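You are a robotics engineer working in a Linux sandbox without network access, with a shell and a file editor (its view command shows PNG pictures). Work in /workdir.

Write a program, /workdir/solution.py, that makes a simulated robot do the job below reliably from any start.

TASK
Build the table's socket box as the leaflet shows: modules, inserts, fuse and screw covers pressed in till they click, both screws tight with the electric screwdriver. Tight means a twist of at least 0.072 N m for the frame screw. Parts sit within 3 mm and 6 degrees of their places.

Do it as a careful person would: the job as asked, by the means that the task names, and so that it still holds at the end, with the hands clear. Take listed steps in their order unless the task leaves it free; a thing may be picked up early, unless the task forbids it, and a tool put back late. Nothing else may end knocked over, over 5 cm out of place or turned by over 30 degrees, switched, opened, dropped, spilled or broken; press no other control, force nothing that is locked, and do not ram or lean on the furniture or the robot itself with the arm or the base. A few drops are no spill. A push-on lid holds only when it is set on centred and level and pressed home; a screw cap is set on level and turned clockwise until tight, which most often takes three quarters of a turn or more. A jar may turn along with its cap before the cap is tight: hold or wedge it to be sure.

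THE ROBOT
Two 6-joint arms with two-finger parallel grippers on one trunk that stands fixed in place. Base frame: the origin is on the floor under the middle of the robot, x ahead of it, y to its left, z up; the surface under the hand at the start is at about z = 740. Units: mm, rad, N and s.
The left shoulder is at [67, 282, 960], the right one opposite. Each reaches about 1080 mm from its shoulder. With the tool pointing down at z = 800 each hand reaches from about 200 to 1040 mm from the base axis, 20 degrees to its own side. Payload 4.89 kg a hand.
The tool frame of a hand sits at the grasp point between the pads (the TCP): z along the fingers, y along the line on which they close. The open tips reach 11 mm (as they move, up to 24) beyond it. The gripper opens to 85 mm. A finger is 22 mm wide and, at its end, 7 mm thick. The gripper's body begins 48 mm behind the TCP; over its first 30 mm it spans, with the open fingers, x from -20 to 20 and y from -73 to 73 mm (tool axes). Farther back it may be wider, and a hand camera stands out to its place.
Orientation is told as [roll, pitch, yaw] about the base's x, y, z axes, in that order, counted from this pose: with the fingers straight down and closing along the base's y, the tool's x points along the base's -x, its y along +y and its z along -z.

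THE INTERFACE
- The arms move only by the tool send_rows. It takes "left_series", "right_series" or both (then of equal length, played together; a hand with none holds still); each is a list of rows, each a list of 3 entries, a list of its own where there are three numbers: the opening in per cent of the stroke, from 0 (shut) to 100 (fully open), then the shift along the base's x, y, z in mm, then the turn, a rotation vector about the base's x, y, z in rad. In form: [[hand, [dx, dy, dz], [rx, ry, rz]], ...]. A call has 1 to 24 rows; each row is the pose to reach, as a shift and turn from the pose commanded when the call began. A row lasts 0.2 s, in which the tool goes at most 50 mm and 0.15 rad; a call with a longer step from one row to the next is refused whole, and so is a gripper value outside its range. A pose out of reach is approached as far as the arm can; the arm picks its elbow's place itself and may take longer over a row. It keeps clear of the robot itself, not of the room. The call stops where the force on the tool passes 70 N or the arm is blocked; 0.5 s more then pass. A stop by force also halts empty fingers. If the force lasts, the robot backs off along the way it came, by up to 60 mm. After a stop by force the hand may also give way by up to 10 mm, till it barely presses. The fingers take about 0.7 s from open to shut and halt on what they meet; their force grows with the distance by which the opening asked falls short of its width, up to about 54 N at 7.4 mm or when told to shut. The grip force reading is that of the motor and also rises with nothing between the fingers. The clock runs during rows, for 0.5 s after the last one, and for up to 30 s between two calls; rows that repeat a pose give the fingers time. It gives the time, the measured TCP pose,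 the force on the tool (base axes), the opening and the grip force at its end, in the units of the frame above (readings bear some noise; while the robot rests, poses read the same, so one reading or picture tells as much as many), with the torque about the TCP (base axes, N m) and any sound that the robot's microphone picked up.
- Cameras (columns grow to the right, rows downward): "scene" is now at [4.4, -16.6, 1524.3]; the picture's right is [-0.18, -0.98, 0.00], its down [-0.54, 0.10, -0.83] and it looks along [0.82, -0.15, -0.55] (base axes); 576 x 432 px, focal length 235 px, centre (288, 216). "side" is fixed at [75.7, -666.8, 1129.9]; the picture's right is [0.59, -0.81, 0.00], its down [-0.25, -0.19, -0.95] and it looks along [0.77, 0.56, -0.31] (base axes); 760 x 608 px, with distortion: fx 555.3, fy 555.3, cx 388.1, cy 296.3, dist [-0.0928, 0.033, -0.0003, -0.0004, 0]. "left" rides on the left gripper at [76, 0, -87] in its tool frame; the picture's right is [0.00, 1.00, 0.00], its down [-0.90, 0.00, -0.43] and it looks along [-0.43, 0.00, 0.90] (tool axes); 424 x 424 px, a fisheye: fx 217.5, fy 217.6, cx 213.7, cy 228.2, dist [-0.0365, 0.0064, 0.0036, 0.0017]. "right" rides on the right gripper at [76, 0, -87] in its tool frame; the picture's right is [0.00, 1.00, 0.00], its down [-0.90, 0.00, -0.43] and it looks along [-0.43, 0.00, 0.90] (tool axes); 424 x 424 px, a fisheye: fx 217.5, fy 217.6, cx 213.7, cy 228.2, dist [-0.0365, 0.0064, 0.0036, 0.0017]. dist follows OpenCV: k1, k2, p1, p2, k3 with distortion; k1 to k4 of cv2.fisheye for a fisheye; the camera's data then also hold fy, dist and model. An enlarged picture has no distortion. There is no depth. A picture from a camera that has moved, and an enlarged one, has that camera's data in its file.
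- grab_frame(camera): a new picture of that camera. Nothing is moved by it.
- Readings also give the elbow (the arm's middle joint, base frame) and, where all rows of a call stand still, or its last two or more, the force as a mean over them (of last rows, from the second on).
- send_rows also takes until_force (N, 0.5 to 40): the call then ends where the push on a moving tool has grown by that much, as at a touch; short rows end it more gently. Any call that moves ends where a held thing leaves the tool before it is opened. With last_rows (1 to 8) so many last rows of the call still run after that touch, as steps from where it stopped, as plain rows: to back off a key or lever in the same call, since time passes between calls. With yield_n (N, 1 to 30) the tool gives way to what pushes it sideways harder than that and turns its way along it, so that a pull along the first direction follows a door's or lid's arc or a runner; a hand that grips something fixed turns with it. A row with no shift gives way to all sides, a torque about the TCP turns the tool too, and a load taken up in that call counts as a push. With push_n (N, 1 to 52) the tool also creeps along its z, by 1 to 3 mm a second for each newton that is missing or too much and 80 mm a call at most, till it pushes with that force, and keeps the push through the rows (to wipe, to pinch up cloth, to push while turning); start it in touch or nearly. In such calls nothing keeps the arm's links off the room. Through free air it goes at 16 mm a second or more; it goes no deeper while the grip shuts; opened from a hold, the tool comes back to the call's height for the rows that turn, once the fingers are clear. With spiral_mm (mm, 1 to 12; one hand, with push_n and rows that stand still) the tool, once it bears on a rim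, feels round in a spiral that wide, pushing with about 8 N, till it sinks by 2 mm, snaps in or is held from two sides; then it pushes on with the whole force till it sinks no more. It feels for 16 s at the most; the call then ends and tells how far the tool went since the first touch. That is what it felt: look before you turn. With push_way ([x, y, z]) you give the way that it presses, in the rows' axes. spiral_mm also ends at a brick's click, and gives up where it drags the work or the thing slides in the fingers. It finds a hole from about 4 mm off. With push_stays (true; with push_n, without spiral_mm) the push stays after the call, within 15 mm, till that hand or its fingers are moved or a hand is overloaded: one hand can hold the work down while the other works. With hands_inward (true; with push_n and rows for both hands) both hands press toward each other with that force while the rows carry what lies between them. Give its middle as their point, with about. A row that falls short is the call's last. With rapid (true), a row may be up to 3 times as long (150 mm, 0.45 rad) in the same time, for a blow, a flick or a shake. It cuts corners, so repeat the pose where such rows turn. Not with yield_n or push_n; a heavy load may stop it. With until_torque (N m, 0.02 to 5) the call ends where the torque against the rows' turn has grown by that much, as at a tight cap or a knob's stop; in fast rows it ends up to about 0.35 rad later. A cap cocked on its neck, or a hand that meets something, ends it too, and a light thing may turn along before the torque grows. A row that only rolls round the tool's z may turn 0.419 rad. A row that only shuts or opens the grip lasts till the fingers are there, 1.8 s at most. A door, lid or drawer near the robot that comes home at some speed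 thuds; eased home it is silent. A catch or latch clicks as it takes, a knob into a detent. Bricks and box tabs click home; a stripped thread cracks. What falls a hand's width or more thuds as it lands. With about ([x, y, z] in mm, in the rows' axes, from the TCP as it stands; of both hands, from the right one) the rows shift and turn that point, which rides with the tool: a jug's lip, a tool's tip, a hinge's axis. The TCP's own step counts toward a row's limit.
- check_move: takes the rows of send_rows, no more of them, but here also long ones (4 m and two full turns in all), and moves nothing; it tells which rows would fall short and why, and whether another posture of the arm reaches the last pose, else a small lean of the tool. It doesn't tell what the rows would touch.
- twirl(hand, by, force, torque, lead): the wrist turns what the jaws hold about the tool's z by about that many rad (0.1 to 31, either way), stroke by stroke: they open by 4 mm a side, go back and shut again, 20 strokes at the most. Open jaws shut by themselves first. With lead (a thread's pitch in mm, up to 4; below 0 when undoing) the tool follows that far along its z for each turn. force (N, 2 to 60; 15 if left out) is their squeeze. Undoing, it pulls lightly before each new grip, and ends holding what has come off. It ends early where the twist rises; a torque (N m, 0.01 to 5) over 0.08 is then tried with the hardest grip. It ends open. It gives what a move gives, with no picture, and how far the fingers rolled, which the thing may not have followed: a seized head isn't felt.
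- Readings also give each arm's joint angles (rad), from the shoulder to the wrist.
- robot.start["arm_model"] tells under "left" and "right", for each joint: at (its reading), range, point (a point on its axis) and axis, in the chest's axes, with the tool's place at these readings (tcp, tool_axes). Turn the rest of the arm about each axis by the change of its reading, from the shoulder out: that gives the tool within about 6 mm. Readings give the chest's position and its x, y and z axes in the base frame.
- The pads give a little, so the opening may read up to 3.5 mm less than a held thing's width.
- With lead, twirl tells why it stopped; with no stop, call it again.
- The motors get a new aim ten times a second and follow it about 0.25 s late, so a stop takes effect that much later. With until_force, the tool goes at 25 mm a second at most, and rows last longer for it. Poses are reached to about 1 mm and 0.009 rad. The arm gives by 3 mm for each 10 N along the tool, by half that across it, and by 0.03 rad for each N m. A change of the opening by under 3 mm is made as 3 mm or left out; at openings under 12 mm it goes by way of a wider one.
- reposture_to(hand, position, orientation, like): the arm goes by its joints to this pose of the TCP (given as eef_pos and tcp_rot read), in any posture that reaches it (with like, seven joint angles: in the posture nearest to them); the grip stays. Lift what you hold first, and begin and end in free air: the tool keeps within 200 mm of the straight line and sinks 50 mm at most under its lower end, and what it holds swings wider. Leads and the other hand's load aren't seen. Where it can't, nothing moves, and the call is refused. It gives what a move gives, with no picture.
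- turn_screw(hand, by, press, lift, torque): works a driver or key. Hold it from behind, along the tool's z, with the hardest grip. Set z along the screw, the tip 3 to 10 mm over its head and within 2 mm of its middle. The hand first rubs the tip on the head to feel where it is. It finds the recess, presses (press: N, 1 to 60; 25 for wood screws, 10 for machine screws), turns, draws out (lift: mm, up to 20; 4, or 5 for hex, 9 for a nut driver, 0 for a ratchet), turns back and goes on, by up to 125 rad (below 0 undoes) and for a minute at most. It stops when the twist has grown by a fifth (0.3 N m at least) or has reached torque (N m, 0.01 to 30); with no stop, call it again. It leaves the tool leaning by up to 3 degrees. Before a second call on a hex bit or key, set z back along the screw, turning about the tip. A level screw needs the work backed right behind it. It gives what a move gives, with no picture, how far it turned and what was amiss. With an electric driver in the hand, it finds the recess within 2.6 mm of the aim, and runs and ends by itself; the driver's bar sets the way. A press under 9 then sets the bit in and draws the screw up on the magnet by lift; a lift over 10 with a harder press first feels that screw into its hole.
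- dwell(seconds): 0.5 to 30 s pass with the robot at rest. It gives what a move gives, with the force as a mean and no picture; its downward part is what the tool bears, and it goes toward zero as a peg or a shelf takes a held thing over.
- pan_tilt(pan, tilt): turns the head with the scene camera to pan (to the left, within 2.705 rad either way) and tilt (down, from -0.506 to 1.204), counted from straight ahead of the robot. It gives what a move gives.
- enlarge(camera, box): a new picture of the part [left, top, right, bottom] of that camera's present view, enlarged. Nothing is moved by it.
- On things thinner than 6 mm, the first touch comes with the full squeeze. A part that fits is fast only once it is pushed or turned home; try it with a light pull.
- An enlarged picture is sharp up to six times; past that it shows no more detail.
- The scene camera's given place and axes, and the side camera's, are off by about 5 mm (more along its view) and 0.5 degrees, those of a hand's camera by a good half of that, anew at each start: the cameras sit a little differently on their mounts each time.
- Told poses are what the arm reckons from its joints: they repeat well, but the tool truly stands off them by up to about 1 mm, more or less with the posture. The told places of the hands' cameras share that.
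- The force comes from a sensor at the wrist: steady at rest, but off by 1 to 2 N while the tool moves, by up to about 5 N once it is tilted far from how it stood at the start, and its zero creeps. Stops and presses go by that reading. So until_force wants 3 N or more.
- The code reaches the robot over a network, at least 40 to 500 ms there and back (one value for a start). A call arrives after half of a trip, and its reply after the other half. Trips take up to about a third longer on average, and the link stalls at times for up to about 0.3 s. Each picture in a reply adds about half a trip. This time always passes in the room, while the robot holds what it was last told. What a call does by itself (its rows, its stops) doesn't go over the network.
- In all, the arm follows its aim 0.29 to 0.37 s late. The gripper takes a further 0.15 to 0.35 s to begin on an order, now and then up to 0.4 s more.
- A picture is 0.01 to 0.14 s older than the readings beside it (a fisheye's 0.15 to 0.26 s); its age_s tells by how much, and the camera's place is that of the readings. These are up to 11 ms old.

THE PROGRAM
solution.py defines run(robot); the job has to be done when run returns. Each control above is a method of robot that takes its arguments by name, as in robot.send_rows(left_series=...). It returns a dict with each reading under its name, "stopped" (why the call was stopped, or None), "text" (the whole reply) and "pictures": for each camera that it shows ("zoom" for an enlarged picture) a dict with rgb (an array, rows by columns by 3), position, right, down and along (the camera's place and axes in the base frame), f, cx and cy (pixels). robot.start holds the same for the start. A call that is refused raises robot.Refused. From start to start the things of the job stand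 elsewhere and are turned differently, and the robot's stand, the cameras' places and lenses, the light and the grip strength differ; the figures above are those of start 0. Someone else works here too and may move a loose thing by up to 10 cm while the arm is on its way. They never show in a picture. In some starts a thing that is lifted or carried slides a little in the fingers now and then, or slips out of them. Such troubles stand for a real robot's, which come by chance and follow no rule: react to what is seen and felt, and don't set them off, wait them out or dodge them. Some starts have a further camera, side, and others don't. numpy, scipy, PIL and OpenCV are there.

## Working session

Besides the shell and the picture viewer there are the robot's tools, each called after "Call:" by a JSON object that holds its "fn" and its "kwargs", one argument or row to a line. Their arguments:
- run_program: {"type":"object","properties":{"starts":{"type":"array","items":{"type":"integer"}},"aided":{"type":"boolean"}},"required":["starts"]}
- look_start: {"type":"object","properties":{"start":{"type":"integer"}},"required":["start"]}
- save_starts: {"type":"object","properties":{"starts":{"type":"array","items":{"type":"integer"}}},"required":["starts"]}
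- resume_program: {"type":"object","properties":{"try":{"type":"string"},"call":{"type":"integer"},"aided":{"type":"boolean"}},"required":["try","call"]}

Start 0 reads:
clock: 0.0
left_eef_pos: [603.4, 314.1, 1021.7]
left_tcp_rot: [0.0, 0.0, 0.002]
left_wrist_force: [0.0, 0.0, 0.0]
left_wrist_torque: [0.0, 0.0, 0.0]
left_grip_width: 85.1
left_finger_force: 0.1
left_joint angles: [-0.052, 0.148, 0.0, 1.724, 1.873, 1.571, -0.051]
left_elbow: [122.9, 416.0, 1380.0]
right_eef_pos: [640.8, -339.6, 1019.9]
right_tcp_rot: [0.0, 0.0, 0.0]
right_wrist_force: [0.0, 0.0, 0.0]
right_wrist_torque: [0.0, 0.0, 0.0]
right_grip_width: 85.1
right_finger_force: 0.0
right_joint angles: [-0.093, 0.225, 0.0, 1.635, 1.862, 1.571, -0.094]
right_elbow: [155.0, -422.1, 1374.1]
chest position: [0.0, -0.0, 960.0]
chest axes: [[1.0, 0.0, 0.0], [0.0, 1.0, 0.0], [0.0, 0.0, 1.0]]
head pan, tilt: [-0.182, 0.583]
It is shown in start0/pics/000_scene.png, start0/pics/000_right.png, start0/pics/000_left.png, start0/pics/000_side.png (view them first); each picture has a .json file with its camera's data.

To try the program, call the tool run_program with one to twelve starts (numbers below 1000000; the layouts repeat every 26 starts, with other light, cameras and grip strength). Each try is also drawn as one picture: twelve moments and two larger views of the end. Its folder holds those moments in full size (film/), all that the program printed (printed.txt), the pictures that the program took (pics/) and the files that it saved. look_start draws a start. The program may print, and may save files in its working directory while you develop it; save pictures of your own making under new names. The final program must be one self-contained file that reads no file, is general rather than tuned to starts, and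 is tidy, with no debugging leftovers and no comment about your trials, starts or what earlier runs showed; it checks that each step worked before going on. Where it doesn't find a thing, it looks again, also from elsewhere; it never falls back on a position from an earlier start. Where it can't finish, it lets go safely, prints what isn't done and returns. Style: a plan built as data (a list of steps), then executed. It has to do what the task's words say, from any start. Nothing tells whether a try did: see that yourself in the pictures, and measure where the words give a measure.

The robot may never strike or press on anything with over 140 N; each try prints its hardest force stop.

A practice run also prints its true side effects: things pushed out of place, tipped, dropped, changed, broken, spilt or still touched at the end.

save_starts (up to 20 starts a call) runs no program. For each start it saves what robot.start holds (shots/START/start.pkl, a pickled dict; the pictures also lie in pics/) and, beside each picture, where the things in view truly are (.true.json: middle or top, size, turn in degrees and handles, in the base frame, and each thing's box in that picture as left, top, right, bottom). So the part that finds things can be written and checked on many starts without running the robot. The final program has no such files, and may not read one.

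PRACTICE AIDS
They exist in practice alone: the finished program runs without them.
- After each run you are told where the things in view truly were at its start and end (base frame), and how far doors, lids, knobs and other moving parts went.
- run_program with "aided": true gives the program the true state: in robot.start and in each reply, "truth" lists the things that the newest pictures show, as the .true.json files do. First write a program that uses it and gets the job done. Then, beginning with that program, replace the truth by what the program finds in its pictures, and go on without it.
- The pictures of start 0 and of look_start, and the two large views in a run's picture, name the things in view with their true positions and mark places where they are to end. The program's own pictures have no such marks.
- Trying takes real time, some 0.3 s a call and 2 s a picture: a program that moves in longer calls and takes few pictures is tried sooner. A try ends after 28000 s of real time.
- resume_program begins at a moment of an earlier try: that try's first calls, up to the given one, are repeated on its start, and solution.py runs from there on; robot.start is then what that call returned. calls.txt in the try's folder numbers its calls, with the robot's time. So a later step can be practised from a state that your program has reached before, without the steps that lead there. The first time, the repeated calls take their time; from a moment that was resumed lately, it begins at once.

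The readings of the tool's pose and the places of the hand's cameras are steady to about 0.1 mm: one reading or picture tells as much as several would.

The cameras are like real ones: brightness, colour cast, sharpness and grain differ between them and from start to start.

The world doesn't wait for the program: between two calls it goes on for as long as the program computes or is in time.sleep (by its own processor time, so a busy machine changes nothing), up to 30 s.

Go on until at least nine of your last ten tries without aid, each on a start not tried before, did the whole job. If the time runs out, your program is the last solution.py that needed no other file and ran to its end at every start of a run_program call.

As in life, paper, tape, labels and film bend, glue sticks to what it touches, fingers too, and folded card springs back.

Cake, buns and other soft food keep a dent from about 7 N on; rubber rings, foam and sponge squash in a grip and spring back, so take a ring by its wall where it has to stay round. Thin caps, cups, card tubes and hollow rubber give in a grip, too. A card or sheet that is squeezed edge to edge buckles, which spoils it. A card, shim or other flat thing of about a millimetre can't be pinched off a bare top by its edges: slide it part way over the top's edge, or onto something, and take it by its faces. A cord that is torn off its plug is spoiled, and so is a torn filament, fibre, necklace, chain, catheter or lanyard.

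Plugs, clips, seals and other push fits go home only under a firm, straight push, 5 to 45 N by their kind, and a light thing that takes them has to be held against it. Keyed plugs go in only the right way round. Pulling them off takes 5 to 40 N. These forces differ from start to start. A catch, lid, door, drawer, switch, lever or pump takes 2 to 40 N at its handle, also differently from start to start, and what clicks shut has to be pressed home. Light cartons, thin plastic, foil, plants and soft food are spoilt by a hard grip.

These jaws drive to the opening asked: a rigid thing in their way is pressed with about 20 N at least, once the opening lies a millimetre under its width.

```bash
cd /workdir; ls -laR . | head -50; cat start0/pics/*.json; nproc; free -g; python3 -c "import cv2, scipy, numpy, sys; print(cv2.__version__, scipy.__version__, numpy.__version__, sys.version)"
```

```text
.:
total 16
drwxr-xr-x  4 agent agent 4096 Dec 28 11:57 .
drwxr-xr-x 22 root  root  4096 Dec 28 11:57 ..
drwxr-xr-x  2 agent agent 4096 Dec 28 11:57 pics
drwxr-xr-x  3 agent agent 4096 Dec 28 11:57 start0

./pics:
total 8
drwxr-xr-x 2 agent agent 4096 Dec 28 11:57 .
drwxr-xr-x 4 agent agent 4096 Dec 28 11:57 ..

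./start0:
total 12
drwxr-xr-x 3 agent agent 4096 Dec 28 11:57 .
drwxr-xr-x 4 agent agent 4096 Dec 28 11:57 ..
drwxr-xr-x 2 agent agent 4096 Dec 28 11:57 pics

./start0/pics:
total 1456
drwxr-xr-x 2 agent agent   4096 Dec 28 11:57 .
drwxr-xr-x 3 agent agent   4096 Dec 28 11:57 ..
-rw-r--r-- 1 agent agent    270 Jan  1  1970 000_left.json
-rw-r--r-- 1 agent agent 290586 Jan  1  1970 000_left.png
-rw-r--r-- 1 agent agent    272 Jan  1  1970 000_right.json
-rw-r--r-- 1 agent agent 219755 Jan  1  1970 000_right.png
-rw-r--r-- 1 agent agent    195 Jan  1  1970 000_scene.json
-rw-r--r-- 1 agent agent 369480 Jan  1  1970 000_scene.png
-rw-r--r-- 1 agent agent    275 Jan  1  1970 000_side.json
-rw-r--r-- 1 agent agent 578107 Jan  1  1970 000_side.png
{"position": [526.5, 316.1, 1108.3], "right": [-0.0018, 1.0, -0.0014], "down": [0.9025, 0.0023, 0.4306], "along": [0.4306, -0.0005, -0.9025], "f": 217.5, "cx": 213.7, "cy": 228.2, "fy": 217.6, "dist": [-0.0365, 0.0064, 0.0036, 0.0017], "model": "fisheye", "age_s": 0.19}{"position": [564.8, -339.8, 1106.2], "right": [-0.0005, 1.0, -0.0008], "down": [0.9028, 0.0008, 0.4301], "along": [0.4301, -0.0005, -0.9028], "f": 217.5, "cx": 213.7, "cy": 228.2, "fy": 217.6, "dist": [-0.0365, 0.0064, 0.0036, 0.0017], "model": "fisheye", "age_s": 0.228}{"position": [4.4, -16.6, 1524.3], "right": [-0.1798, -0.9837, 0.0], "down": [-0.5414, 0.0989, -0.8349], "along": [0.8213, -0.1501, -0.5503], "f": 235.0, "cx": 288.0, "cy": 216.0, "age_s": 0.033}{"position": [75.7, -666.8, 1129.9], "right": [0.5907, -0.8069, 0.0], "down": [-0.2533, -0.1854, -0.9495], "along": [0.7661, 0.5609, -0.3139], "f": 555.3, "cx": 388.1, "cy": 296.3, "fy": 555.3, "dist": [-0.0928, 0.033, -0.0003, -0.0004, 0], "model": "radial", "age_s": 0.044}2
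               total        used        free      shared  buff/cache   available
Mem:               3           0           3           0           0           3
Swap:              0           0           0
4.12.0 1.16.1 2.3.5 3.13.15 (main, Aug  5 2026, 12:25:43) [GCC 15.3.0]
```

View /workdir/start0/pics/000_scene.png

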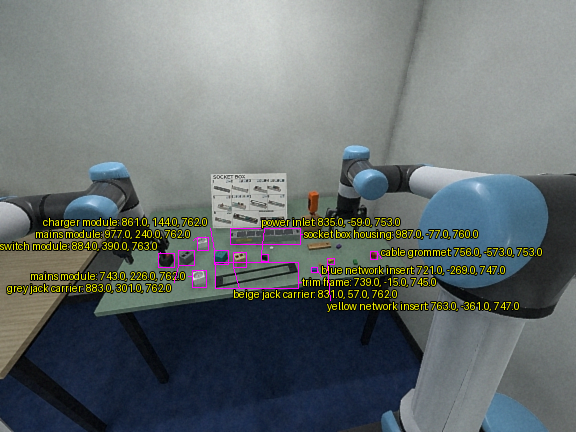

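View /workdir/start0/pics/000_right.png

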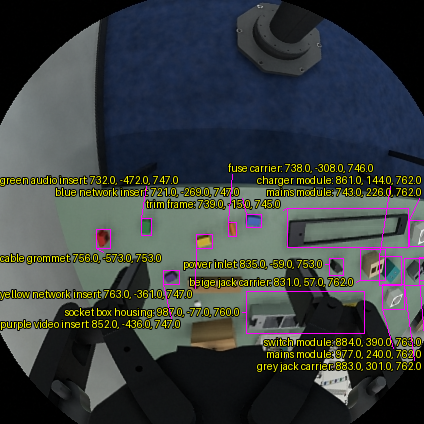

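View /workdir/start0/pics/000_left.png

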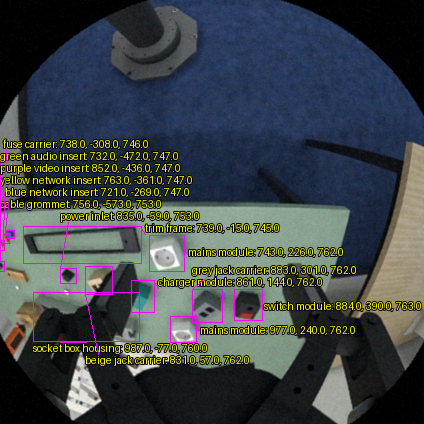

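View /workdir/start0/pics/000_side.png

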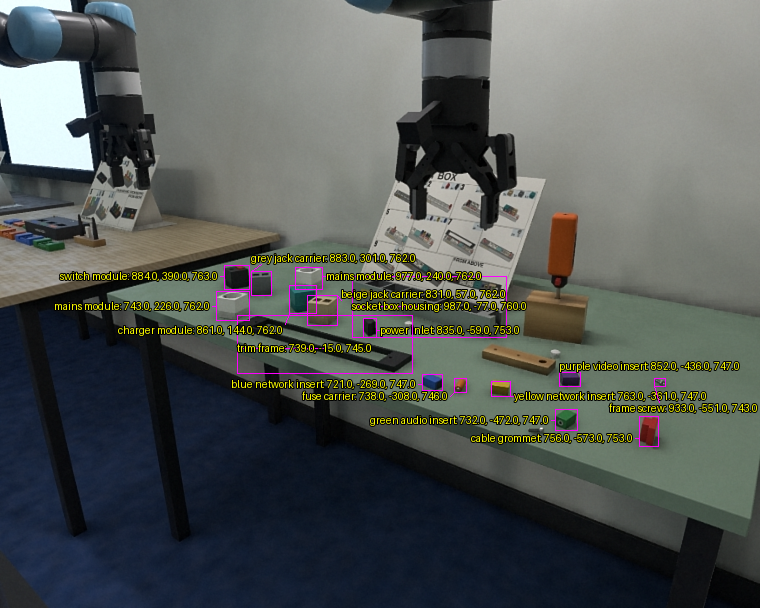

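Call:
{"fn": "save_starts", "kwargs": {
  "starts": [0,1,2,3,4,5,6,7,8,9,10,11,12,13,14,15,16,17,18,19]
}}

```text
shots/0: start.pkl, pics/000_scene.true.json, pics/000_right.true.json, pics/000_left.true.json, pics/000_side.true.json
shots/1: start.pkl, pics/000_scene.true.json, pics/000_right.true.json, pics/000_left.true.json, pics/000_side.true.json
shots/2: start.pkl, pics/000_scene.true.json, pics/000_right.true.json, pics/000_left.true.json, pics/000_side.true.json
shots/3: start.pkl, pics/000_scene.true.json, pics/000_right.true.json, pics/000_left.true.json, pics/000_side.true.json
shots/4: start.pkl, pics/000_scene.true.json, pics/000_right.true.json, pics/000_left.true.json, pics/000_side.true.json
shots/5: start.pkl, pics/000_scene.true.json, pics/000_right.true.json, pics/000_left.true.json, pics/000_side.true.json
shots/6: start.pkl, pics/000_scene.true.json, pics/000_right.true.json, pics/000_left.true.json, pics/000_side.true.json
shots/7: start.pkl, pics/000_scene.true.json, pics/000_right.true.json, pics/000_left.true.json, pics/000_side.true.json
shots/8: start.pkl, pics/000_scene.true.json, pics/000_right.true.json, pics/000_left.true.json, pics/000_side.true.json
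shots/9: start.pkl, pics/000_scene.true.json, pics/000_right.true.json, pics/000_left.true.json, pics/000_side.true.json
shots/10: start.pkl, pics/000_scene.true.json, pics/000_right.true.json, pics/000_left.true.json, pics/000_side.true.json
shots/11: start.pkl, pics/000_scene.true.json, pics/000_right.true.json, pics/000_left.true.json, pics/000_side.true.json
shots/12: start.pkl, pics/000_scene.true.json, pics/000_right.true.json, pics/000_left.true.json, pics/000_side.true.json
shots/13: start.pkl, pics/000_scene.true.json, pics/000_right.true.json, pics/000_left.true.json, pics/000_side.true.json
shots/14: start.pkl, pics/000_scene.true.json, pics/000_right.true.json, pics/000_left.true.json, pics/000_side.true.json
shots/15: start.pkl, pics/000_scene.true.json, pics/000_right.true.json, pics/000_left.true.json, pics/000_side.true.json
shots/16: start.pkl, pics/000_scene.true.json, pics/000_right.true.json, pics/000_left.true.json, pics/000_side.true.json
shots/17: start.pkl, pics/000_scene.true.json, pics/000_right.true.json, pics/000_left.true.json, pics/000_side.true.json
shots/18: start.pkl, pics/000_scene.true.json, pics/000_right.true.json, pics/000_left.true.json, pics/000_side.true.json
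shots/19: start.pkl, pics/000_scene.true.json, pics/000_right.true.json, pics/000_left.true.json, pics/000_side.true.json
```

Call:
{"fn": "look_start", "kwargs": {
  "start": 1
}}

```text
clock: 0.0
left_eef_pos: [544.4, 429.7, 1043.2]
left_tcp_rot: [0.0, 0.0, 0.0]
left_wrist_force: [0.0, 0.0, 0.0]
left_wrist_torque: [0.0, 0.0, 0.0]
left_grip_width: 85.3
left_finger_force: 0.1
left_joint angles: [-0.3, -0.031, 0.0, 1.859, 1.827, 1.571, -0.3]
left_elbow: [49.0, 409.0, 1385.1]
right_eef_pos: [598.7, -140.3, 1007.3]
right_tcp_rot: [0.0, 0.0, 0.0]
right_wrist_force: [0.0, 0.0, 0.0]
right_wrist_torque: [0.0, 0.0, 0.0]
right_grip_width: 85.3
right_finger_force: 0.0
right_joint angles: [0.257, 0.283, 0.0, 1.595, 1.878, 1.571, 0.257]
right_elbow: [173.0, -383.0, 1368.1]
chest position: [-0.1, -0.0, 960.1]
chest axes: [[1.0, 0.0, 0.0], [0.0, 1.0, 0.0], [0.0, 0.0, 1.0]]
head pan, tilt: [0.017, 0.616]
pictures: runs/002_start1/pics/000_scene.png, runs/002_start1/pics/000_right.png, runs/002_start1/pics/000_left.png, runs/002_start1/pics/000_side.png
```

```bash
cd /workdir; ls runs runs/*; ls shots/0 shots/0/pics; for f in shots/0/pics/*.true.json; do echo $f; cat $f; echo; done; python3 -c "
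import pickle
d=pickle.load(open('shots/0/start.pkl','rb'))
for k,v in d.items():
    if k!='pictures': print(k, ':', v)
print({k:{a:(b if a!='rgb' else b.shape) for a,b in v.items()} for k,v in d['pictures'].items()})
"
```

```text
runs:
002_start1

runs/002_start1:
pics
shots/0:
pics
start.pkl

shots/0/pics:
000_left.json
000_left.png
000_left.true.json
000_right.json
000_right.png
000_right.true.json
000_scene.json
000_scene.png
000_scene.true.json
000_side.json
000_side.png
000_side.true.json
shots/0/pics/000_left.true.json
{"time_s": 0.0, "things": [{"name": "socket box housing", "centre": [987.0, -77.0, 760.0], "size": [358.0, 56.0, 40.0], "yaw": -95.0, "tilt": 0, "foot_top_z": [740.0, 780.0], "box": [33, 292, 139, 341]}, {"name": "power inlet", "centre": [835.0, -59.0, 753.0], "size": [17.0, 30.0, 26.0], "yaw": -32.0, "tilt": 0, "foot_top_z": [740.0, 766.0], "box": [60, 268, 76, 283]}, {"name": "cable grommet", "centre": [756.0, -573.0, 753.0], "size": [17.0, 30.0, 26.0], "yaw": 95.0, "tilt": 0, "foot_top_z": [740.0, 766.0], "box": [-27, 236, -22, 247]}, {"name": "trim frame", "centre": [739.0, -15.0, 745.0], "size": [358.0, 56.0, 11.0], "yaw": 94.0, "tilt": 0, "foot_top_z": [740.0, 751.0], "box": [23, 226, 141, 263]}, {"name": "switch module", "centre": [884.0, 390.0, 763.0], "size": [45.0, 45.0, 47.0], "yaw": 163.0, "tilt": 0, "foot_top_z": [740.0, 787.0], "box": [234, 289, 262, 320]}, {"name": "mains module", "centre": [977.0, 240.0, 762.0], "size": [45.0, 45.0, 44.0], "yaw": -78.0, "tilt": 0, "foot_top_z": [740.0, 784.0], "box": [170, 316, 196, 342]}, {"name": "mains module", "centre": [743.0, 226.0, 762.0], "size": [45.0, 45.0, 44.0], "yaw": 15.0, "tilt": 0, "foot_top_z": [740.0, 784.0], "box": [149, 235, 184, 271]}, {"name": "charger module", "centre": [861.0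, 144.0, 762.0], "size": [45.0, 45.0, 44.0], "yaw": -120.0, "tilt": 0, "foot_top_z": [740.0, 784.0], "box": [131, 280, 154, 312]}, {"name": "grey jack carrier", "centre": [883.0, 301.0, 762.0], "size": [45.0, 45.0, 44.0], "yaw": 140.0, "tilt": 0, "foot_top_z": [740.0, 784.0], "box": [192, 289, 222, 322]}, {"name": "beige jack carrier", "centre": [831.0, 57.0, 762.0], "size": [45.0, 45.0, 44.0], "yaw": -72.0, "tilt": 0, "foot_top_z": [740.0, 784.0], "box": [85, 266, 112, 294]}, {"name": "blue network insert", "centre": [721.0, -269.0, 747.0], "size": [15.0, 17.0, 26.0], "yaw": 81.0, "tilt": 90, "foot_top_z": [740.0, 755.0], "box": [5, 230, 14, 238]}, {"name": "yellow network insert", "centre": [763.0, -361.0, 747.0], "size": [15.0, 17.0, 26.0], "yaw": 108.0, "tilt": 90, "foot_top_z": [740.0, 755.0], "box": [-4, 240, 4, 250]}, {"name": "purple video insert", "centre": [852.0, -436.0, 747.0], "size": [15.0, 17.0, 26.0], "yaw": -57.0, "tilt": 90, "foot_top_z": [740.0, 755.0], "box": [-4, 261, 4, 271]}, {"name": "green audio insert", "centre": [732.0, -472.0, 747.0], "size": [15.0, 17.0, 26.0], "yaw": -11.0, "tilt": 90, "foot_top_z": [740.0, 755.0], "box": [-20, 231, -13, 240]}, {"name": "fuse carrier", "centre": [738.0, -308.0, 746.0], "size": [12.0, 12.0, 28.0], "yaw": -164.0, "tilt": 90, "foot_top_z": [740.0, 752.0], "box": [3, 234, 9, 243]}, {"name": "frame screw", "centre": [933.0, -551.0, 743.0], "size": [9.0, 9.0, 20.0], "yaw": 106.0, "tilt": 81, "foot_top_z": [736.0, 750.0]}]}
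shots/0/pics/000_right.true.json
{"time_s": 0.0, "things": [{"name": "socket box housing", "centre": [987.0, -77.0, 760.0], "size": [358.0, 56.0, 40.0], "yaw": -95.0, "tilt": 0, "foot_top_z": [740.0, 780.0], "box": [246, 291, 364, 333]}, {"name": "power inlet", "centre": [835.0, -59.0, 753.0], "size": [17.0, 30.0, 26.0], "yaw": -32.0, "tilt": 0, "foot_top_z": [740.0, 766.0], "box": [329, 258, 343, 275]}, {"name": "cable grommet", "centre": [756.0, -573.0, 753.0], "size": [17.0, 30.0, 26.0], "yaw": 95.0, "tilt": 0, "foot_top_z": [740.0, 766.0], "box": [96, 229, 110, 248]}, {"name": "trim frame", "centre": [739.0, -15.0, 745.0], "size": [358.0, 56.0, 11.0], "yaw": 94.0, "tilt": 0, "foot_top_z": [740.0, 751.0], "box": [287, 208, 408, 247]}, {"name": "switch module", "centre": [884.0, 390.0, 763.0], "size": [45.0, 45.0, 47.0], "yaw": 163.0, "tilt": 0, "foot_top_z": [740.0, 787.0], "box": [419, 257, 437, 280]}, {"name": "mains module", "centre": [977.0, 240.0, 762.0], "size": [45.0, 45.0, 44.0], "yaw": -78.0, "tilt": 0, "foot_top_z": [740.0, 784.0], "box": [382, 284, 404, 309]}, {"name": "mains module", "centre": [743.0, 226.0, 762.0], "size": [45.0, 45.0, 44.0], "yaw": 15.0, "tilt": 0, "foot_top_z": [740.0, 784.0], "box": [409, 220, 429, 246]}, {"name": "charger module", "centre": [861.0, 144.0, 762.0], "size": [45.0, 45.0, 44.0], "yaw": -120.0, "tilt": 0, "foot_top_z": [740.0, 784.0], "box": [379, 256, 401, 285]}, {"name": "grey jack carrier", "centre": [883.0, 301.0, 762.0], "size": [45.0, 45.0, 44.0], "yaw": 140.0, "tilt": 0, "foot_top_z": [740.0, 784.0], "box": [404, 258, 425, 285]}, {"name": "beige jack carrier", "centre": [831.0, 57.0, 762.0], "size": [45.0, 45.0, 44.0], "yaw": -72.0, "tilt": 0, "foot_top_z": [740.0, 784.0], "box": [360, 249, 385, 280]}, {"name": "blue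 network insert", "centre": [721.0, -269.0, 747.0], "size": [15.0, 17.0, 26.0], "yaw": 81.0, "tilt": 90, "foot_top_z": [740.0, 755.0], "box": [246, 214, 261, 227]}, {"name": "yellow network insert", "centre": [763.0, -361.0, 747.0], "size": [15.0, 17.0, 26.0], "yaw": 108.0, "tilt": 90, "foot_top_z": [740.0, 755.0], "box": [196, 234, 212, 248]}, {"name": "purple video insert", "centre": [852.0, -436.0, 747.0], "size": [15.0, 17.0, 26.0], "yaw": -57.0, "tilt": 90, "foot_top_z": [740.0, 755.0], "box": [163, 270, 179, 284]}, {"name": "green audio insert", "centre": [732.0, -472.0, 747.0], "size": [15.0, 17.0, 26.0], "yaw": -11.0, "tilt": 90, "foot_top_z": [740.0, 755.0], "box": [141, 218, 151, 235]}, {"name": "fuse carrier", "centre": [738.0, -308.0, 746.0], "size": [12.0, 12.0, 28.0], "yaw": -164.0, "tilt": 90, "foot_top_z": [740.0, 752.0], "box": [228, 222, 236, 236]}, {"name": "frame screw", "centre": [933.0, -551.0, 743.0], "size": [9.0, 9.0, 20.0], "yaw": 106.0, "tilt": 81, "foot_top_z": [736.0, 750.0]}]}
shots/0/pics/000_scene.true.json
{"time_s": 0.0, "things": [{"name": "socket box housing", "centre": [987.0, -77.0, 760.0], "size": [358.0, 56.0, 40.0], "yaw": -95.0, "tilt": 0, "foot_top_z": [740.0, 780.0], "box": [230, 228, 300, 244]}, {"name": "power inlet", "centre": [835.0, -59.0, 753.0], "size": [17.0, 30.0, 26.0], "yaw": -32.0, "tilt": 0, "foot_top_z": [740.0, 766.0], "box": [261, 254, 268, 261]}, {"name": "cable grommet", "centre": [756.0, -573.0, 753.0], "size": [17.0, 30.0, 26.0], "yaw": 95.0, "tilt": 0, "foot_top_z": [740.0, 766.0], "box": [370, 251, 377, 259]}, {"name": "trim frame", "centre": [739.0, -15.0, 745.0], "size": [358.0, 56.0, 11.0], "yaw": 94.0, "tilt": 0, "foot_top_z": [740.0, 751.0], "box": [215, 262, 298, 288]}, {"name": "switch module", "centre":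 [884.0, 390.0, 763.0], "size": [45.0, 45.0, 47.0], "yaw": 163.0, "tilt": 0, "foot_top_z": [740.0, 787.0], "box": [158, 253, 174, 267]}, {"name": "mains module", "centre": [977.0, 240.0, 762.0], "size": [45.0, 45.0, 44.0], "yaw": -78.0, "tilt": 0, "foot_top_z": [740.0, 784.0], "box": [197, 237, 208, 250]}, {"name": "mains module", "centre": [743.0, 226.0, 762.0], "size": [45.0, 45.0, 44.0], "yaw": 15.0, "tilt": 0, "foot_top_z": [740.0, 784.0], "box": [192, 270, 206, 287]}, {"name": "charger module", "centre": [861.0, 144.0, 762.0], "size": [45.0, 45.0, 44.0], "yaw": -120.0, "tilt": 0, "foot_top_z": [740.0, 784.0], "box": [214, 250, 228, 264]}, {"name": "grey jack carrier", "centre": [883.0, 301.0, 762.0], "size": [45.0, 45.0, 44.0], "yaw": 140.0, "tilt": 0, "foot_top_z": [740.0, 784.0], "box": [178, 250, 194, 265]}, {"name": "beige jack carrier", "centre": [831.0, 57.0, 762.0], "size": [45.0, 45.0, 44.0], "yaw": -72.0, "tilt": 0, "foot_top_z": [740.0, 784.0], "box": [233, 252, 246, 267]}, {"name": "blue network insert", "centre": [721.0, -269.0, 747.0], "size": [15.0, 17.0, 26.0], "yaw": 81.0, "tilt": 90, "foot_top_z": [740.0, 755.0], "box": [311, 267, 317, 272]}, {"name": "yellow network insert", "centre": [763.0, -361.0, 747.0], "size": [15.0, 17.0, 26.0], "yaw": 108.0, "tilt": 90, "foot_top_z": [740.0, 755.0], "box": [327, 258, 334, 264]}, {"name": "purple video insert", "centre": [852.0, -436.0, 747.0], "size": [15.0, 17.0, 26.0], "yaw": -57.0, "tilt": 90, "foot_top_z": [740.0, 755.0]}, {"name": "green audio insert", "centre": [732.0, -472.0, 747.0], "size": [15.0, 17.0, 26.0], "yaw": -11.0, "tilt": 90, "foot_top_z": [740.0, 755.0]}, {"name": "fuse carrier", "centre": [738.0, -308.0, 746.0], "size": [12.0, 12.0, 28.0], "yaw": -164.0, "tilt": 90, "foot_top_z": [740.0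, 752.0]}, {"name": "frame screw", "centre": [933.0, -551.0, 743.0], "size": [9.0, 9.0, 20.0], "yaw": 106.0, "tilt": 81, "foot_top_z": [736.0, 750.0]}]}
shots/0/pics/000_side.true.json
{"time_s": 0.0, "things": [{"name": "socket box housing", "centre": [987.0, -77.0, 760.0], "size": [358.0, 56.0, 40.0], "yaw": -95.0, "tilt": 0, "foot_top_z": [740.0, 780.0], "box": [352, 276, 506, 337]}, {"name": "power inlet", "centre": [835.0, -59.0, 753.0], "size": [17.0, 30.0, 26.0], "yaw": -32.0, "tilt": 0, "foot_top_z": [740.0, 766.0], "box": [363, 318, 376, 337]}, {"name": "cable grommet", "centre": [756.0, -573.0, 753.0], "size": [17.0, 30.0, 26.0], "yaw": 95.0, "tilt": 0, "foot_top_z": [740.0, 766.0], "box": [639, 416, 658, 446]}, {"name": "trim frame", "centre": [739.0, -15.0, 745.0], "size": [358.0, 56.0, 11.0], "yaw": 94.0, "tilt": 0, "foot_top_z": [740.0, 751.0], "box": [237, 315, 412, 373]}, {"name": "switch module", "centre": [884.0, 390.0, 763.0], "size": [45.0, 45.0, 47.0], "yaw": 163.0, "tilt": 0, "foot_top_z": [740.0, 787.0], "box": [224, 265, 249, 289]}, {"name": "mains module", "centre": [977.0, 240.0, 762.0], "size": [45.0, 45.0, 44.0], "yaw": -78.0, "tilt": 0, "foot_top_z": [740.0, 784.0], "box": [295, 267, 322, 289]}, {"name": "mains module", "centre": [743.0, 226.0, 762.0], "size": [45.0, 45.0, 44.0], "yaw": 15.0, "tilt": 0, "foot_top_z": [740.0, 784.0], "box": [216, 291, 249, 320]}, {"name": "charger module", "centre": [861.0, 144.0, 762.0], "size": [45.0, 45.0, 44.0], "yaw": -120.0, "tilt": 0, "foot_top_z": [740.0, 784.0], "box": [289, 285, 316, 313]}, {"name": "grey jack carrier", "centre": [883.0, 301.0, 762.0], "size": [45.0, 45.0, 44.0], "yaw": 140.0, "tilt": 0, "foot_top_z": [740.0, 784.0], "box": [251, 271, 271, 295]}, {"name": "beige jack carrier", "centre":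 [831.0, 57.0, 762.0], "size": [45.0, 45.0, 44.0], "yaw": -72.0, "tilt": 0, "foot_top_z": [740.0, 784.0], "box": [307, 295, 337, 325]}, {"name": "blue network insert", "centre": [721.0, -269.0, 747.0], "size": [15.0, 17.0, 26.0], "yaw": 81.0, "tilt": 90, "foot_top_z": [740.0, 755.0], "box": [422, 374, 442, 390]}, {"name": "yellow network insert", "centre": [763.0, -361.0, 747.0], "size": [15.0, 17.0, 26.0], "yaw": 108.0, "tilt": 90, "foot_top_z": [740.0, 755.0], "box": [491, 381, 510, 396]}, {"name": "purple video insert", "centre": [852.0, -436.0, 747.0], "size": [15.0, 17.0, 26.0], "yaw": -57.0, "tilt": 90, "foot_top_z": [740.0, 755.0], "box": [559, 372, 580, 386]}, {"name": "green audio insert", "centre": [732.0, -472.0, 747.0], "size": [15.0, 17.0, 26.0], "yaw": -11.0, "tilt": 90, "foot_top_z": [740.0, 755.0], "box": [555, 409, 577, 430]}, {"name": "fuse carrier", "centre": [738.0, -308.0, 746.0], "size": [12.0, 12.0, 28.0], "yaw": -164.0, "tilt": 90, "foot_top_z": [740.0, 752.0], "box": [454, 378, 466, 392]}, {"name": "frame screw", "centre": [933.0, -551.0, 743.0], "size": [9.0, 9.0, 20.0], "yaw": 106.0, "tilt": 81, "foot_top_z": [736.0, 750.0], "box": [654, 378, 665, 386]}]}
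stopped : None
text : clock: 0.0
left_eef_pos: [603.4, 314.1, 1021.7]
left_tcp_rot: [0.0, 0.0, 0.002]
left_wrist_force: [0.0, 0.0, 0.0]
left_wrist_torque: [0.0, 0.0, 0.0]
left_grip_width: 85.1
left_finger_force: 0.1
left_joint angles: [-0.052, 0.148, 0.0, 1.724, 1.873, 1.571, -0.051]
left_elbow: [122.9, 416.0, 1380.0]
right_eef_pos: [640.8, -339.6, 1019.9]
right_tcp_rot: [0.0, 0.0, 0.0]
right_wrist_force: [0.0, 0.0, 0.0]
right_wrist_torque: [0.0, 0.0, 0.0]
right_grip_width: 85.1
right_finger_force: 0.0
right_joint angles: [-0.093, 0.225, 0.0, 1.635, 1.862, 1.571, -0.094]
right_elbow: [155.0, -422.1, 1374.1]
chest position: [0.0, -0.0, 960.0]
chest axes: [[1.0, 0.0, 0.0], [0.0, 1.0, 0.0], [0.0, 0.0, 1.0]]
head pan, tilt: [-0.182, 0.583]
clock : 0.0
left_eef_pos : [603.4, 314.1, 1021.7]
left_tcp_rot : [0.0, 0.0, 0.002]
left_wrist_force : [0.0, 0.0, 0.0]
left_wrist_torque : [0.0, 0.0, 0.0]
left_grip_width : 85.1
left_finger_force : 0.1
left_joint angles : [-0.052, 0.148, 0.0, 1.724, 1.873, 1.571, -0.051]
left_elbow : [122.9, 416.0, 1380.0]
right_eef_pos : [640.8, -339.6, 1019.9]
right_tcp_rot : [0.0, 0.0, 0.0]
right_wrist_force : [0.0, 0.0, 0.0]
right_wrist_torque : [0.0, 0.0, 0.0]
right_grip_width : 85.1
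right_finger_force : 0.0
right_joint angles : [-0.093, 0.225, 0.0, 1.635, 1.862, 1.571, -0.094]
right_elbow : [155.0, -422.1, 1374.1]
chest position : [0.0, -0.0, 960.0]
chest axes : [[1.0, 0.0, 0.0], [0.0, 1.0, 0.0], [0.0, 0.0, 1.0]]
head pan, tilt : [-0.182, 0.583]
arm_model : {'left': {'at': [-0.05236, 0.14818, 0.0, 1.72473, 1.87326, 1.57027, -0.05061], 'range': [[-2.96706, 2.96706], [-1.65806, 1.95477], [0.0, 0.0], [0.03491, 2.86234], [-1.15192, 4.76475], [-2.96706, 2.96706], [-3.05433, 3.05433]], 'point': [[60.0, 420.0, 0.0], [67.2, 282.2, 0.0], [67.2, 282.2, 0.0], [123.0, 416.3, 420.3], [496.8, 435.8, 303.7], [503.4, 309.0, 303.7], [603.3, 314.2, 203.7]], 'axis': [[0.0, 0.0, -1.0], [-0.0523, 0.9986, 0.0], [0.0, 0.0, 0.0], [-0.0523, 0.9986, 0.0], [0.0523, -0.9986, 0.0], [0.9986, 0.0523, 0.0003], [-0.0003, 0.0005, 1.0]], 'slides': [False, False, False, False, False, False, False], 'tcp': [603.3, 314.1, 61.7], 'tool_axes': [[-1.0, -0.0016, -0.0003], [-0.0016, 1.0, -0.0005], [0.0003, -0.0005, -1.0]]}, 'right': {'at': [-0.0932, 0.22585, 0.0, 1.63555, 1.86139, 1.5708, -0.09338], 'range': [[-2.96706, 2.96706], [-1.65806, 1.95477], [0.0, 0.0], [0.03491, 2.86234], [-1.15192, 4.76475], [-2.96706, 2.96706], [-3.05433, 3.05433]], 'point': [[60.0, -420.0, 0.0], [72.9, -282.6, 0.0], [72.9, -282.6, 0.0], [155.4, -421.9, 414.2], [529.4, -456.9, 301.8], [541.2, -330.4, 301.8], [640.7, -339.7, 201.8]], 'axis': [[0.0, 0.0, 1.0], [0.0931, 0.9957, 0.0], [0.0, 0.0, 0.0], [0.0931, 0.9957, 0.0], [-0.0931, -0.9957, 0.0], [-0.9957, 0.0931, 0.0001], [-0.0001, 0.0001, -1.0]], 'slides': [False, False, False, False, False, False, False], 'tcp': [640.7, -339.7, 59.8], 'tool_axes': [[-1.0, -0.0001, 0.0001], [-0.0001, 1.0, 0.0001], [-0.0001, 0.0001, -1.0]]}}
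{'scene': {'position': array([   4.4,  -16.6, 1524.3]), 'right': array([-0.1798, -0.9837,  0.    ]), 'down': array([-0.5414,  0.0989, -0.8349]), 'along': array([ 0.8213, -0.1501, -0.5503]), 'f': 235.0, 'cx': 288.0, 'cy': 216.0, 'age_s': 0.033, 'rgb': (432, 576, 3)}, 'right': {'position': array([ 564.8, -339.8, 1106.2]), 'right': array([-5.e-04,  1.e+00, -8.e-04]), 'down': array([9.028e-01, 8.000e-04, 4.301e-01]), 'along': array([ 4.301e-01, -5.000e-04, -9.028e-01]), 'f': 217.5, 'cx': 213.7, 'cy': 228.2, 'fy': 217.6, 'dist': array([-0.0365,  0.0064,  0.0036,  0.0017]), 'model': 'fisheye', 'age_s': 0.228, 'rgb': (424, 424, 3)}, 'left': {'position': array([ 526.5,  316.1, 1108.3]), 'right': array([-0.0018,  1.    , -0.0014]), 'down': array([0.9025, 0.0023, 0.4306]), 'along': array([ 4.306e-01, -5.000e-04, -9.025e-01]), 'f': 217.5, 'cx': 213.7, 'cy': 228.2, 'fy': 217.6, 'dist': array([-0.0365,  0.0064,  0.0036,  0.0017]), 'model': 'fisheye', 'age_s': 0.19, 'rgb': (424, 424, 3)}, 'side': {'position': array([  75.7, -666.8, 1129.9]), 'right': array([ 0.5907, -0.8069,  0.    ]), 'down': array([-0.2533, -0.1854, -0.9495]), 'along': array([ 0.7661,  0.5609, -0.3139]), 'f': 555.3, 'cx': 388.1, 'cy': 296.3, 'fy': 555.3, 'dist': array([-0.0928,  0.033 , -0.0003, -0.0004,  0.    ]), 'model': 'radial', 'age_s': 0.044, 'rgb': (608, 760, 3)}}
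```

View /workdir/runs/002_start1/pics/000_side.png

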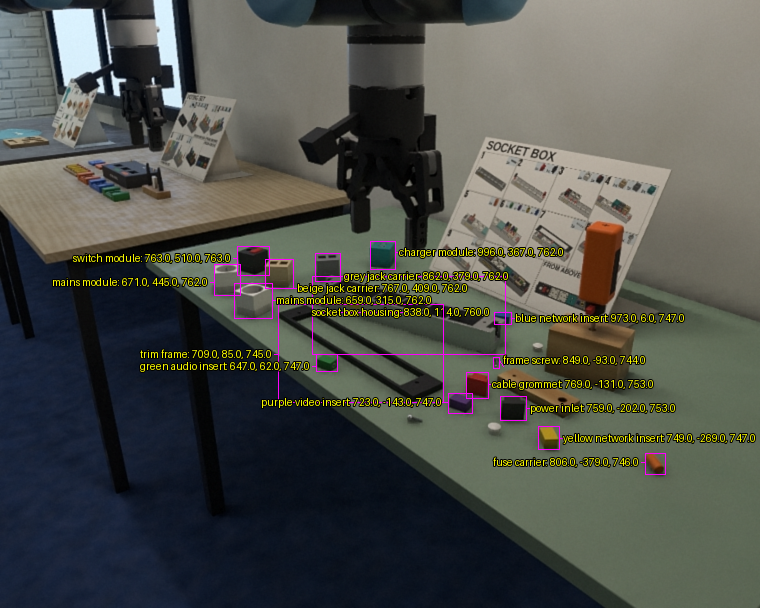

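```bash
cd /workdir; cat > solution.py <<'EOF'
import numpy as np
def run(robot):
    s = robot.start
    print([k for k in s])
    for t in s.get('truth', []): print(t)
    r = robot.enlarge(camera='scene', box=[205,168,295,236])
    print(r['text'])
    print({k:{a:(b if a!='rgb' else b.shape) for a,b in v.items()} for k,v in r['pictures'].items()})
    r = robot.enlarge(camera='scene', box=[210,200,306,272])
    r = robot.enlarge(camera='scene', box=[290,185,386,265])
    r = robot.enlarge(camera='scene', box=[150,225,246,297])
    r = robot.enlarge(camera='side', box=[460,200,680,450])
    print({k:{a:(b if a!='rgb' else b.shape) for a,b in v.items()} for k,v in r['pictures'].items()})
    r = robot.enlarge(camera='right', box=[130,200,280,350])
    print({k:{a:(b if a!='rgb' else b.shape) for a,b in v.items()} for k,v in r['pictures'].items()})
    r = robot.send_rows(right_series=[[100,[0,0,10],[0,0,0]]])
    print(r['text'])
    print(r.keys(), r['pictures'].keys())
    import inspect
    print([m for m in dir(robot) if not m.startswith('_')])
EOF
```

```text
(no output)
```

Call:
{"fn": "run_program", "kwargs": {
  "starts": [0],
  "aided": true
}}

```text
start 0: the program ran to its end; ended at 2 s after 7 calls; force stops 0; side effects: none; picture: runs/003_start0/film.png
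truly, at the start (base frame, mm): socket box housing middle [987.0, -77.0, 760.0], turned -95.0 degrees; power inlet middle [835.0, -59.0, 753.0], turned -32.0 degrees; cable grommet middle [756.0, -573.0, 753.0], turned 95.0 degrees; trim frame middle [739.0, -15.0, 745.0], turned 94.0 degrees; switch module middle [884.0, 390.0, 763.0], turned 163.0 degrees; mains module middle [977.0, 240.0, 762.0], turned -78.0 degrees; mains module middle [743.0, 226.0, 762.0], turned 15.0 degrees; charger module middle [861.0, 144.0, 762.0], turned -120.0 degrees; grey jack carrier middle [883.0, 301.0, 762.0], turned 140.0 degrees; beige jack carrier middle [831.0, 57.0, 762.0], turned -72.0 degrees; blue network insert middle [721.0, -269.0, 747.0], turned 81.0 degrees; yellow network insert middle [763.0, -361.0, 747.0], turned 108.0 degrees; purple video insert middle [852.0, -436.0, 747.0], turned -57.0 degrees; green audio insert middle [732.0, -472.0, 747.0], turned -11.0 degrees; fuse carrier middle [738.0, -308.0, 746.0], turned -164.0 degrees; frame screw middle [933.0, -551.0, 743.0], turned 106.0 degrees
truly, at the end (base frame, mm): socket box housing middle [987.0, -77.0, 760.0], turned -95.0 degrees; power inlet middle [835.0, -59.0, 753.0], turned -32.0 degrees; cable grommet middle [756.0, -573.0, 753.0], turned 95.0 degrees; trim frame middle [739.0, -15.0, 745.0], turned 94.0 degrees; switch module middle [884.0, 390.0, 763.0], turned 163.0 degrees; mains module middle [977.0, 240.0, 762.0], turned -78.0 degrees; mains module middle [743.0, 226.0, 762.0], turned 15.0 degrees; charger module middle [861.0, 144.0, 762.0], turned -120.0 degrees; grey jack carrier middle [883.0, 301.0, 762.0], turned 140.0 degrees; beige jack carrier middle [831.0, 57.0, 762.0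], turned -72.0 degrees; blue network insert middle [721.0, -269.0, 747.0], turned 81.0 degrees; yellow network insert middle [763.0, -361.0, 747.0], turned 108.0 degrees; purple video insert middle [852.0, -436.0, 747.0], turned -57.0 degrees; green audio insert middle [732.0, -472.0, 747.0], turned -11.0 degrees; fuse carrier middle [738.0, -308.0, 746.0], turned -164.0 degrees; frame screw middle [933.0, -551.0, 743.0], turned 106.0 degrees
, 'yaw': -11.0, 'tilt': 90, 'foot_top_z': [740.0, 755.0]}
{'name': 'fuse carrier', 'centre': [738.0, -308.0, 746.0], 'size': [12.0, 12.0, 28.0], 'yaw': -164.0, 'tilt': 90, 'foot_top_z': [740.0, 752.0]}
{'name': 'frame screw', 'centre': [933.0, -551.0, 743.0], 'size': [9.0, 9.0, 20.0], 'yaw': 106.0, 'tilt': 81, 'foot_top_z': [736.0, 750.0]}
6.35 times; it has an f, cx and cy of its own
{'zoom': {'position': array([   4.4,  -16.6, 1524.3]), 'right': array([-0.1798, -0.9837,  0.    ]), 'down': array([-0.5414,  0.0989, -0.8349]), 'along': array([ 0.8213, -0.1501, -0.5504]), 'f': 1493.0, 'cx': 529.4, 'cy': 304.9, 'age_s': 0.039, 'rgb': (432, 576, 3)}}
{'zoom': {'position': array([  75.7, -666.8, 1129.9]), 'right': array([ 0.5907, -0.8069,  0.    ]), 'down': array([-0.2533, -0.1854, -0.9495]), 'along': array([ 0.7661,  0.5609, -0.3139]), 'f': 1308.2, 'cx': -59.8, 'cy': 232.9, 'age_s': 0.03, 'rgb': (607, 760, 3)}}
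{'zoom': {'position': array([ 564.8, -339.8, 1106.2]), 'right': array([-5.e-04,  1.e+00, -8.e-04]), 'down': array([9.028e-01, 8.000e-04, 4.302e-01]), 'along': array([ 4.302e-01, -5.000e-04, -9.028e-01]), 'f': 511.5, 'cx': 239.1, 'cy': 73.1, 'age_s': 0.218, 'rgb': (424, 424, 3)}}
clock: 2.3
left_eef_pos: [603.5, 314.1, 1021.7]
left_tcp_rot: [0.0, 0.0, 0.002]
left_wrist_force: [-0.1, 0.3, 0.0]
left_wrist_torque: [-0.04, -0.01, 0.0]
left_grip_width: 85.1
left_finger_force: 0.0
left_joint angles: [-0.052, 0.148, 0.0, 1.724, 1.873, 1.571, -0.051]
left_elbow: [122.9, 416.0, 1380.0]
right_eef_pos: [640.6, -339.7, 1029.8]
right_tcp_rot: [0.0, 0.0, 0.0]
right_wrist_force: [0.1, -0.6, 0.1]
right_wrist_torque: [0.1, 0.01, -0.01]
right_grip_width: 85.1
right_finger_force: 0.1
right_joint angles: [-0.093, 0.218, 0.0, 1.618, 1.838, 1.571, -0.094]
right_elbow: [152.9, -422.0, 1375.0]
right joints allow a turn about the tool's z of: [3.142, -2.967]
chest position: [0.0, -0.0, 960.0]
chest axes: [[1.0, 0.0, 0.0], [0.0, 1.0, 0.0], [0.0, 0.0, 1.0]]
head pan, tilt: [-0.182, 0.583]
dict_keys(['stopped', 'text', 'clock', 'left_eef_pos', 'left_tcp_rot', 'left_wrist_force', 'left_wrist_torque', 'left_grip_width', 'left_finger_force', 'left_joint angles', 'left_elbow', 'right_eef_pos', 'right_tcp_rot', 'right_wrist_force', 'right_wrist_torque', 'right_grip_width', 'right_finger_force', 'right_joint angles', 'right_elbow', "right joints allow a turn about the tool's z of", 'chest position', 'chest axes', 'head pan, tilt', 'truth', 'pictures']) dict_keys([])
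['Refused', 'start']
```

```bash
cd /workdir; ls -R runs/003_start0; cat runs/003_start0/calls.txt; head -30 runs/003_start0/printed.txt
```

```text
runs/003_start0:
calls.txt
film
film.png
pics
printed.txt
solution.py

runs/003_start0/film:
00_0s.png
01_0s.png
02_0s.png
03_0s.png
04_0s.png
05_0s.png
06_2s.png
07_2s.png
08_2s.png
09_2s.png
10_2s.png
11_2s.png

runs/003_start0/pics:
000_left.json
000_left.png
000_right.json
000_right.png
000_scene.json
000_scene.png
000_side.json
000_side.png
001_zoom.json
001_zoom.png
002_zoom.json
002_zoom.png
003_zoom.json
003_zoom.png
004_zoom.json
004_zoom.png
005_zoom.json
005_zoom.png
006_zoom.json
006_zoom.png
1 0.1 s enlarge
2 0.4 s enlarge
3 0.6 s enlarge
4 0.8 s enlarge
5 1.1 s enlarge
6 1.3 s enlarge
7 2.3 s send_rows
['stopped', 'text', 'clock', 'left_eef_pos', 'left_tcp_rot', 'left_wrist_force', 'left_wrist_torque', 'left_grip_width', 'left_finger_force', 'left_joint angles', 'left_elbow', 'right_eef_pos', 'right_tcp_rot', 'right_wrist_force', 'right_wrist_torque', 'right_grip_width', 'right_finger_force', 'right_joint angles', 'right_elbow', 'chest position', 'chest axes', 'head pan, tilt', 'truth', 'pictures', 'arm_model']
{'name': 'socket box housing', 'centre': [987.0, -77.0, 760.0], 'size': [358.0, 56.0, 40.0], 'yaw': -95.0, 'tilt': 0, 'foot_top_z': [740.0, 780.0]}
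{'name': 'power inlet', 'centre': [835.0, -59.0, 753.0], 'size': [17.0, 30.0, 26.0], 'yaw': -32.0, 'tilt': 0, 'foot_top_z': [740.0, 766.0]}
{'name': 'cable grommet', 'centre': [756.0, -573.0, 753.0], 'size': [17.0, 30.0, 26.0], 'yaw': 95.0, 'tilt': 0, 'foot_top_z': [740.0, 766.0]}
{'name': 'trim frame', 'centre': [739.0, -15.0, 745.0], 'size': [358.0, 56.0, 11.0], 'yaw': 94.0, 'tilt': 0, 'foot_top_z': [740.0, 751.0]}
{'name': 'switch module', 'centre': [884.0, 390.0, 763.0], 'size': [45.0, 45.0, 47.0], 'yaw': 163.0, 'tilt': 0, 'foot_top_z': [740.0, 787.0]}
{'name': 'mains module', 'centre': [977.0, 240.0, 762.0], 'size': [45.0, 45.0, 44.0], 'yaw': -78.0, 'tilt': 0, 'foot_top_z': [740.0, 784.0]}
{'name': 'mains module', 'centre': [743.0, 226.0, 762.0], 'size': [45.0, 45.0, 44.0], 'yaw': 15.0, 'tilt': 0, 'foot_top_z': [740.0, 784.0]}
{'name': 'charger module', 'centre': [861.0, 144.0, 762.0], 'size': [45.0, 45.0, 44.0], 'yaw': -120.0, 'tilt': 0, 'foot_top_z': [740.0, 784.0]}
{'name': 'grey jack carrier', 'centre': [883.0, 301.0, 762.0], 'size': [45.0, 45.0, 44.0], 'yaw': 140.0, 'tilt': 0, 'foot_top_z': [740.0, 784.0]}
{'name': 'beige jack carrier', 'centre': [831.0, 57.0, 762.0], 'size': [45.0, 45.0, 44.0], 'yaw': -72.0, 'tilt': 0, 'foot_top_z': [740.0, 784.0]}
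{'name': 'blue network insert', 'centre': [721.0, -269.0, 747.0], 'size': [15.0, 17.0, 26.0], 'yaw': 81.0, 'tilt': 90, 'foot_top_z': [740.0, 755.0]}
{'name': 'yellow network insert', 'centre': [763.0, -361.0, 747.0], 'size': [15.0, 17.0, 26.0], 'yaw': 108.0, 'tilt': 90, 'foot_top_z': [740.0, 755.0]}
{'name': 'purple video insert', 'centre': [852.0, -436.0, 747.0], 'size': [15.0, 17.0, 26.0], 'yaw': -57.0, 'tilt': 90, 'foot_top_z': [740.0, 755.0]}
{'name': 'green audio insert', 'centre': [732.0, -472.0, 747.0], 'size': [15.0, 17.0, 26.0], 'yaw': -11.0, 'tilt': 90, 'foot_top_z': [740.0, 755.0]}
{'name': 'fuse carrier', 'centre': [738.0, -308.0, 746.0], 'size': [12.0, 12.0, 28.0], 'yaw': -164.0, 'tilt': 90, 'foot_top_z': [740.0, 752.0]}
{'name': 'frame screw', 'centre': [933.0, -551.0, 743.0], 'size': [9.0, 9.0, 20.0], 'yaw': 106.0, 'tilt': 81, 'foot_top_z': [736.0, 750.0]}
6.35 times; it has an f, cx and cy of its own
{'zoom': {'position': array([   4.4,  -16.6, 1524.3]), 'right': array([-0.1798, -0.9837,  0.    ]), 'down': array([-0.5414,  0.0989, -0.8349]), 'along': array([ 0.8213, -0.1501, -0.5504]), 'f': 1493.0, 'cx': 529.4, 'cy': 304.9, 'age_s': 0.039, 'rgb': (432, 576, 3)}}
{'zoom': {'position': array([  75.7, -666.8, 1129.9]), 'right': array([ 0.5907, -0.8069,  0.    ]), 'down': array([-0.2533, -0.1854, -0.9495]), 'along': array([ 0.7661,  0.5609, -0.3139]), 'f': 1308.2, 'cx': -59.8, 'cy': 232.9, 'age_s': 0.03, 'rgb': (607, 760, 3)}}
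{'zoom': {'position': array([ 564.8, -339.8, 1106.2]), 'right': array([-5.e-04,  1.e+00, -8.e-04]), 'down': array([9.028e-01, 8.000e-04, 4.302e-01]), 'along': array([ 4.302e-01, -5.000e-04, -9.028e-01]), 'f': 511.5, 'cx': 239.1, 'cy': 73.1, 'age_s': 0.218, 'rgb': (424, 424, 3)}}
clock: 2.3
left_eef_pos: [603.5, 314.1, 1021.7]
left_tcp_rot: [0.0, 0.0, 0.002]
left_wrist_force: [-0.1, 0.3, 0.0]
left_wrist_torque: [-0.04, -0.01, 0.0]
left_grip_width: 85.1
left_finger_force: 0.0
left_joint angles: [-0.052, 0.148, 0.0, 1.724, 1.873, 1.571, -0.051]
left_elbow: [122.9, 416.0, 1380.0]
```

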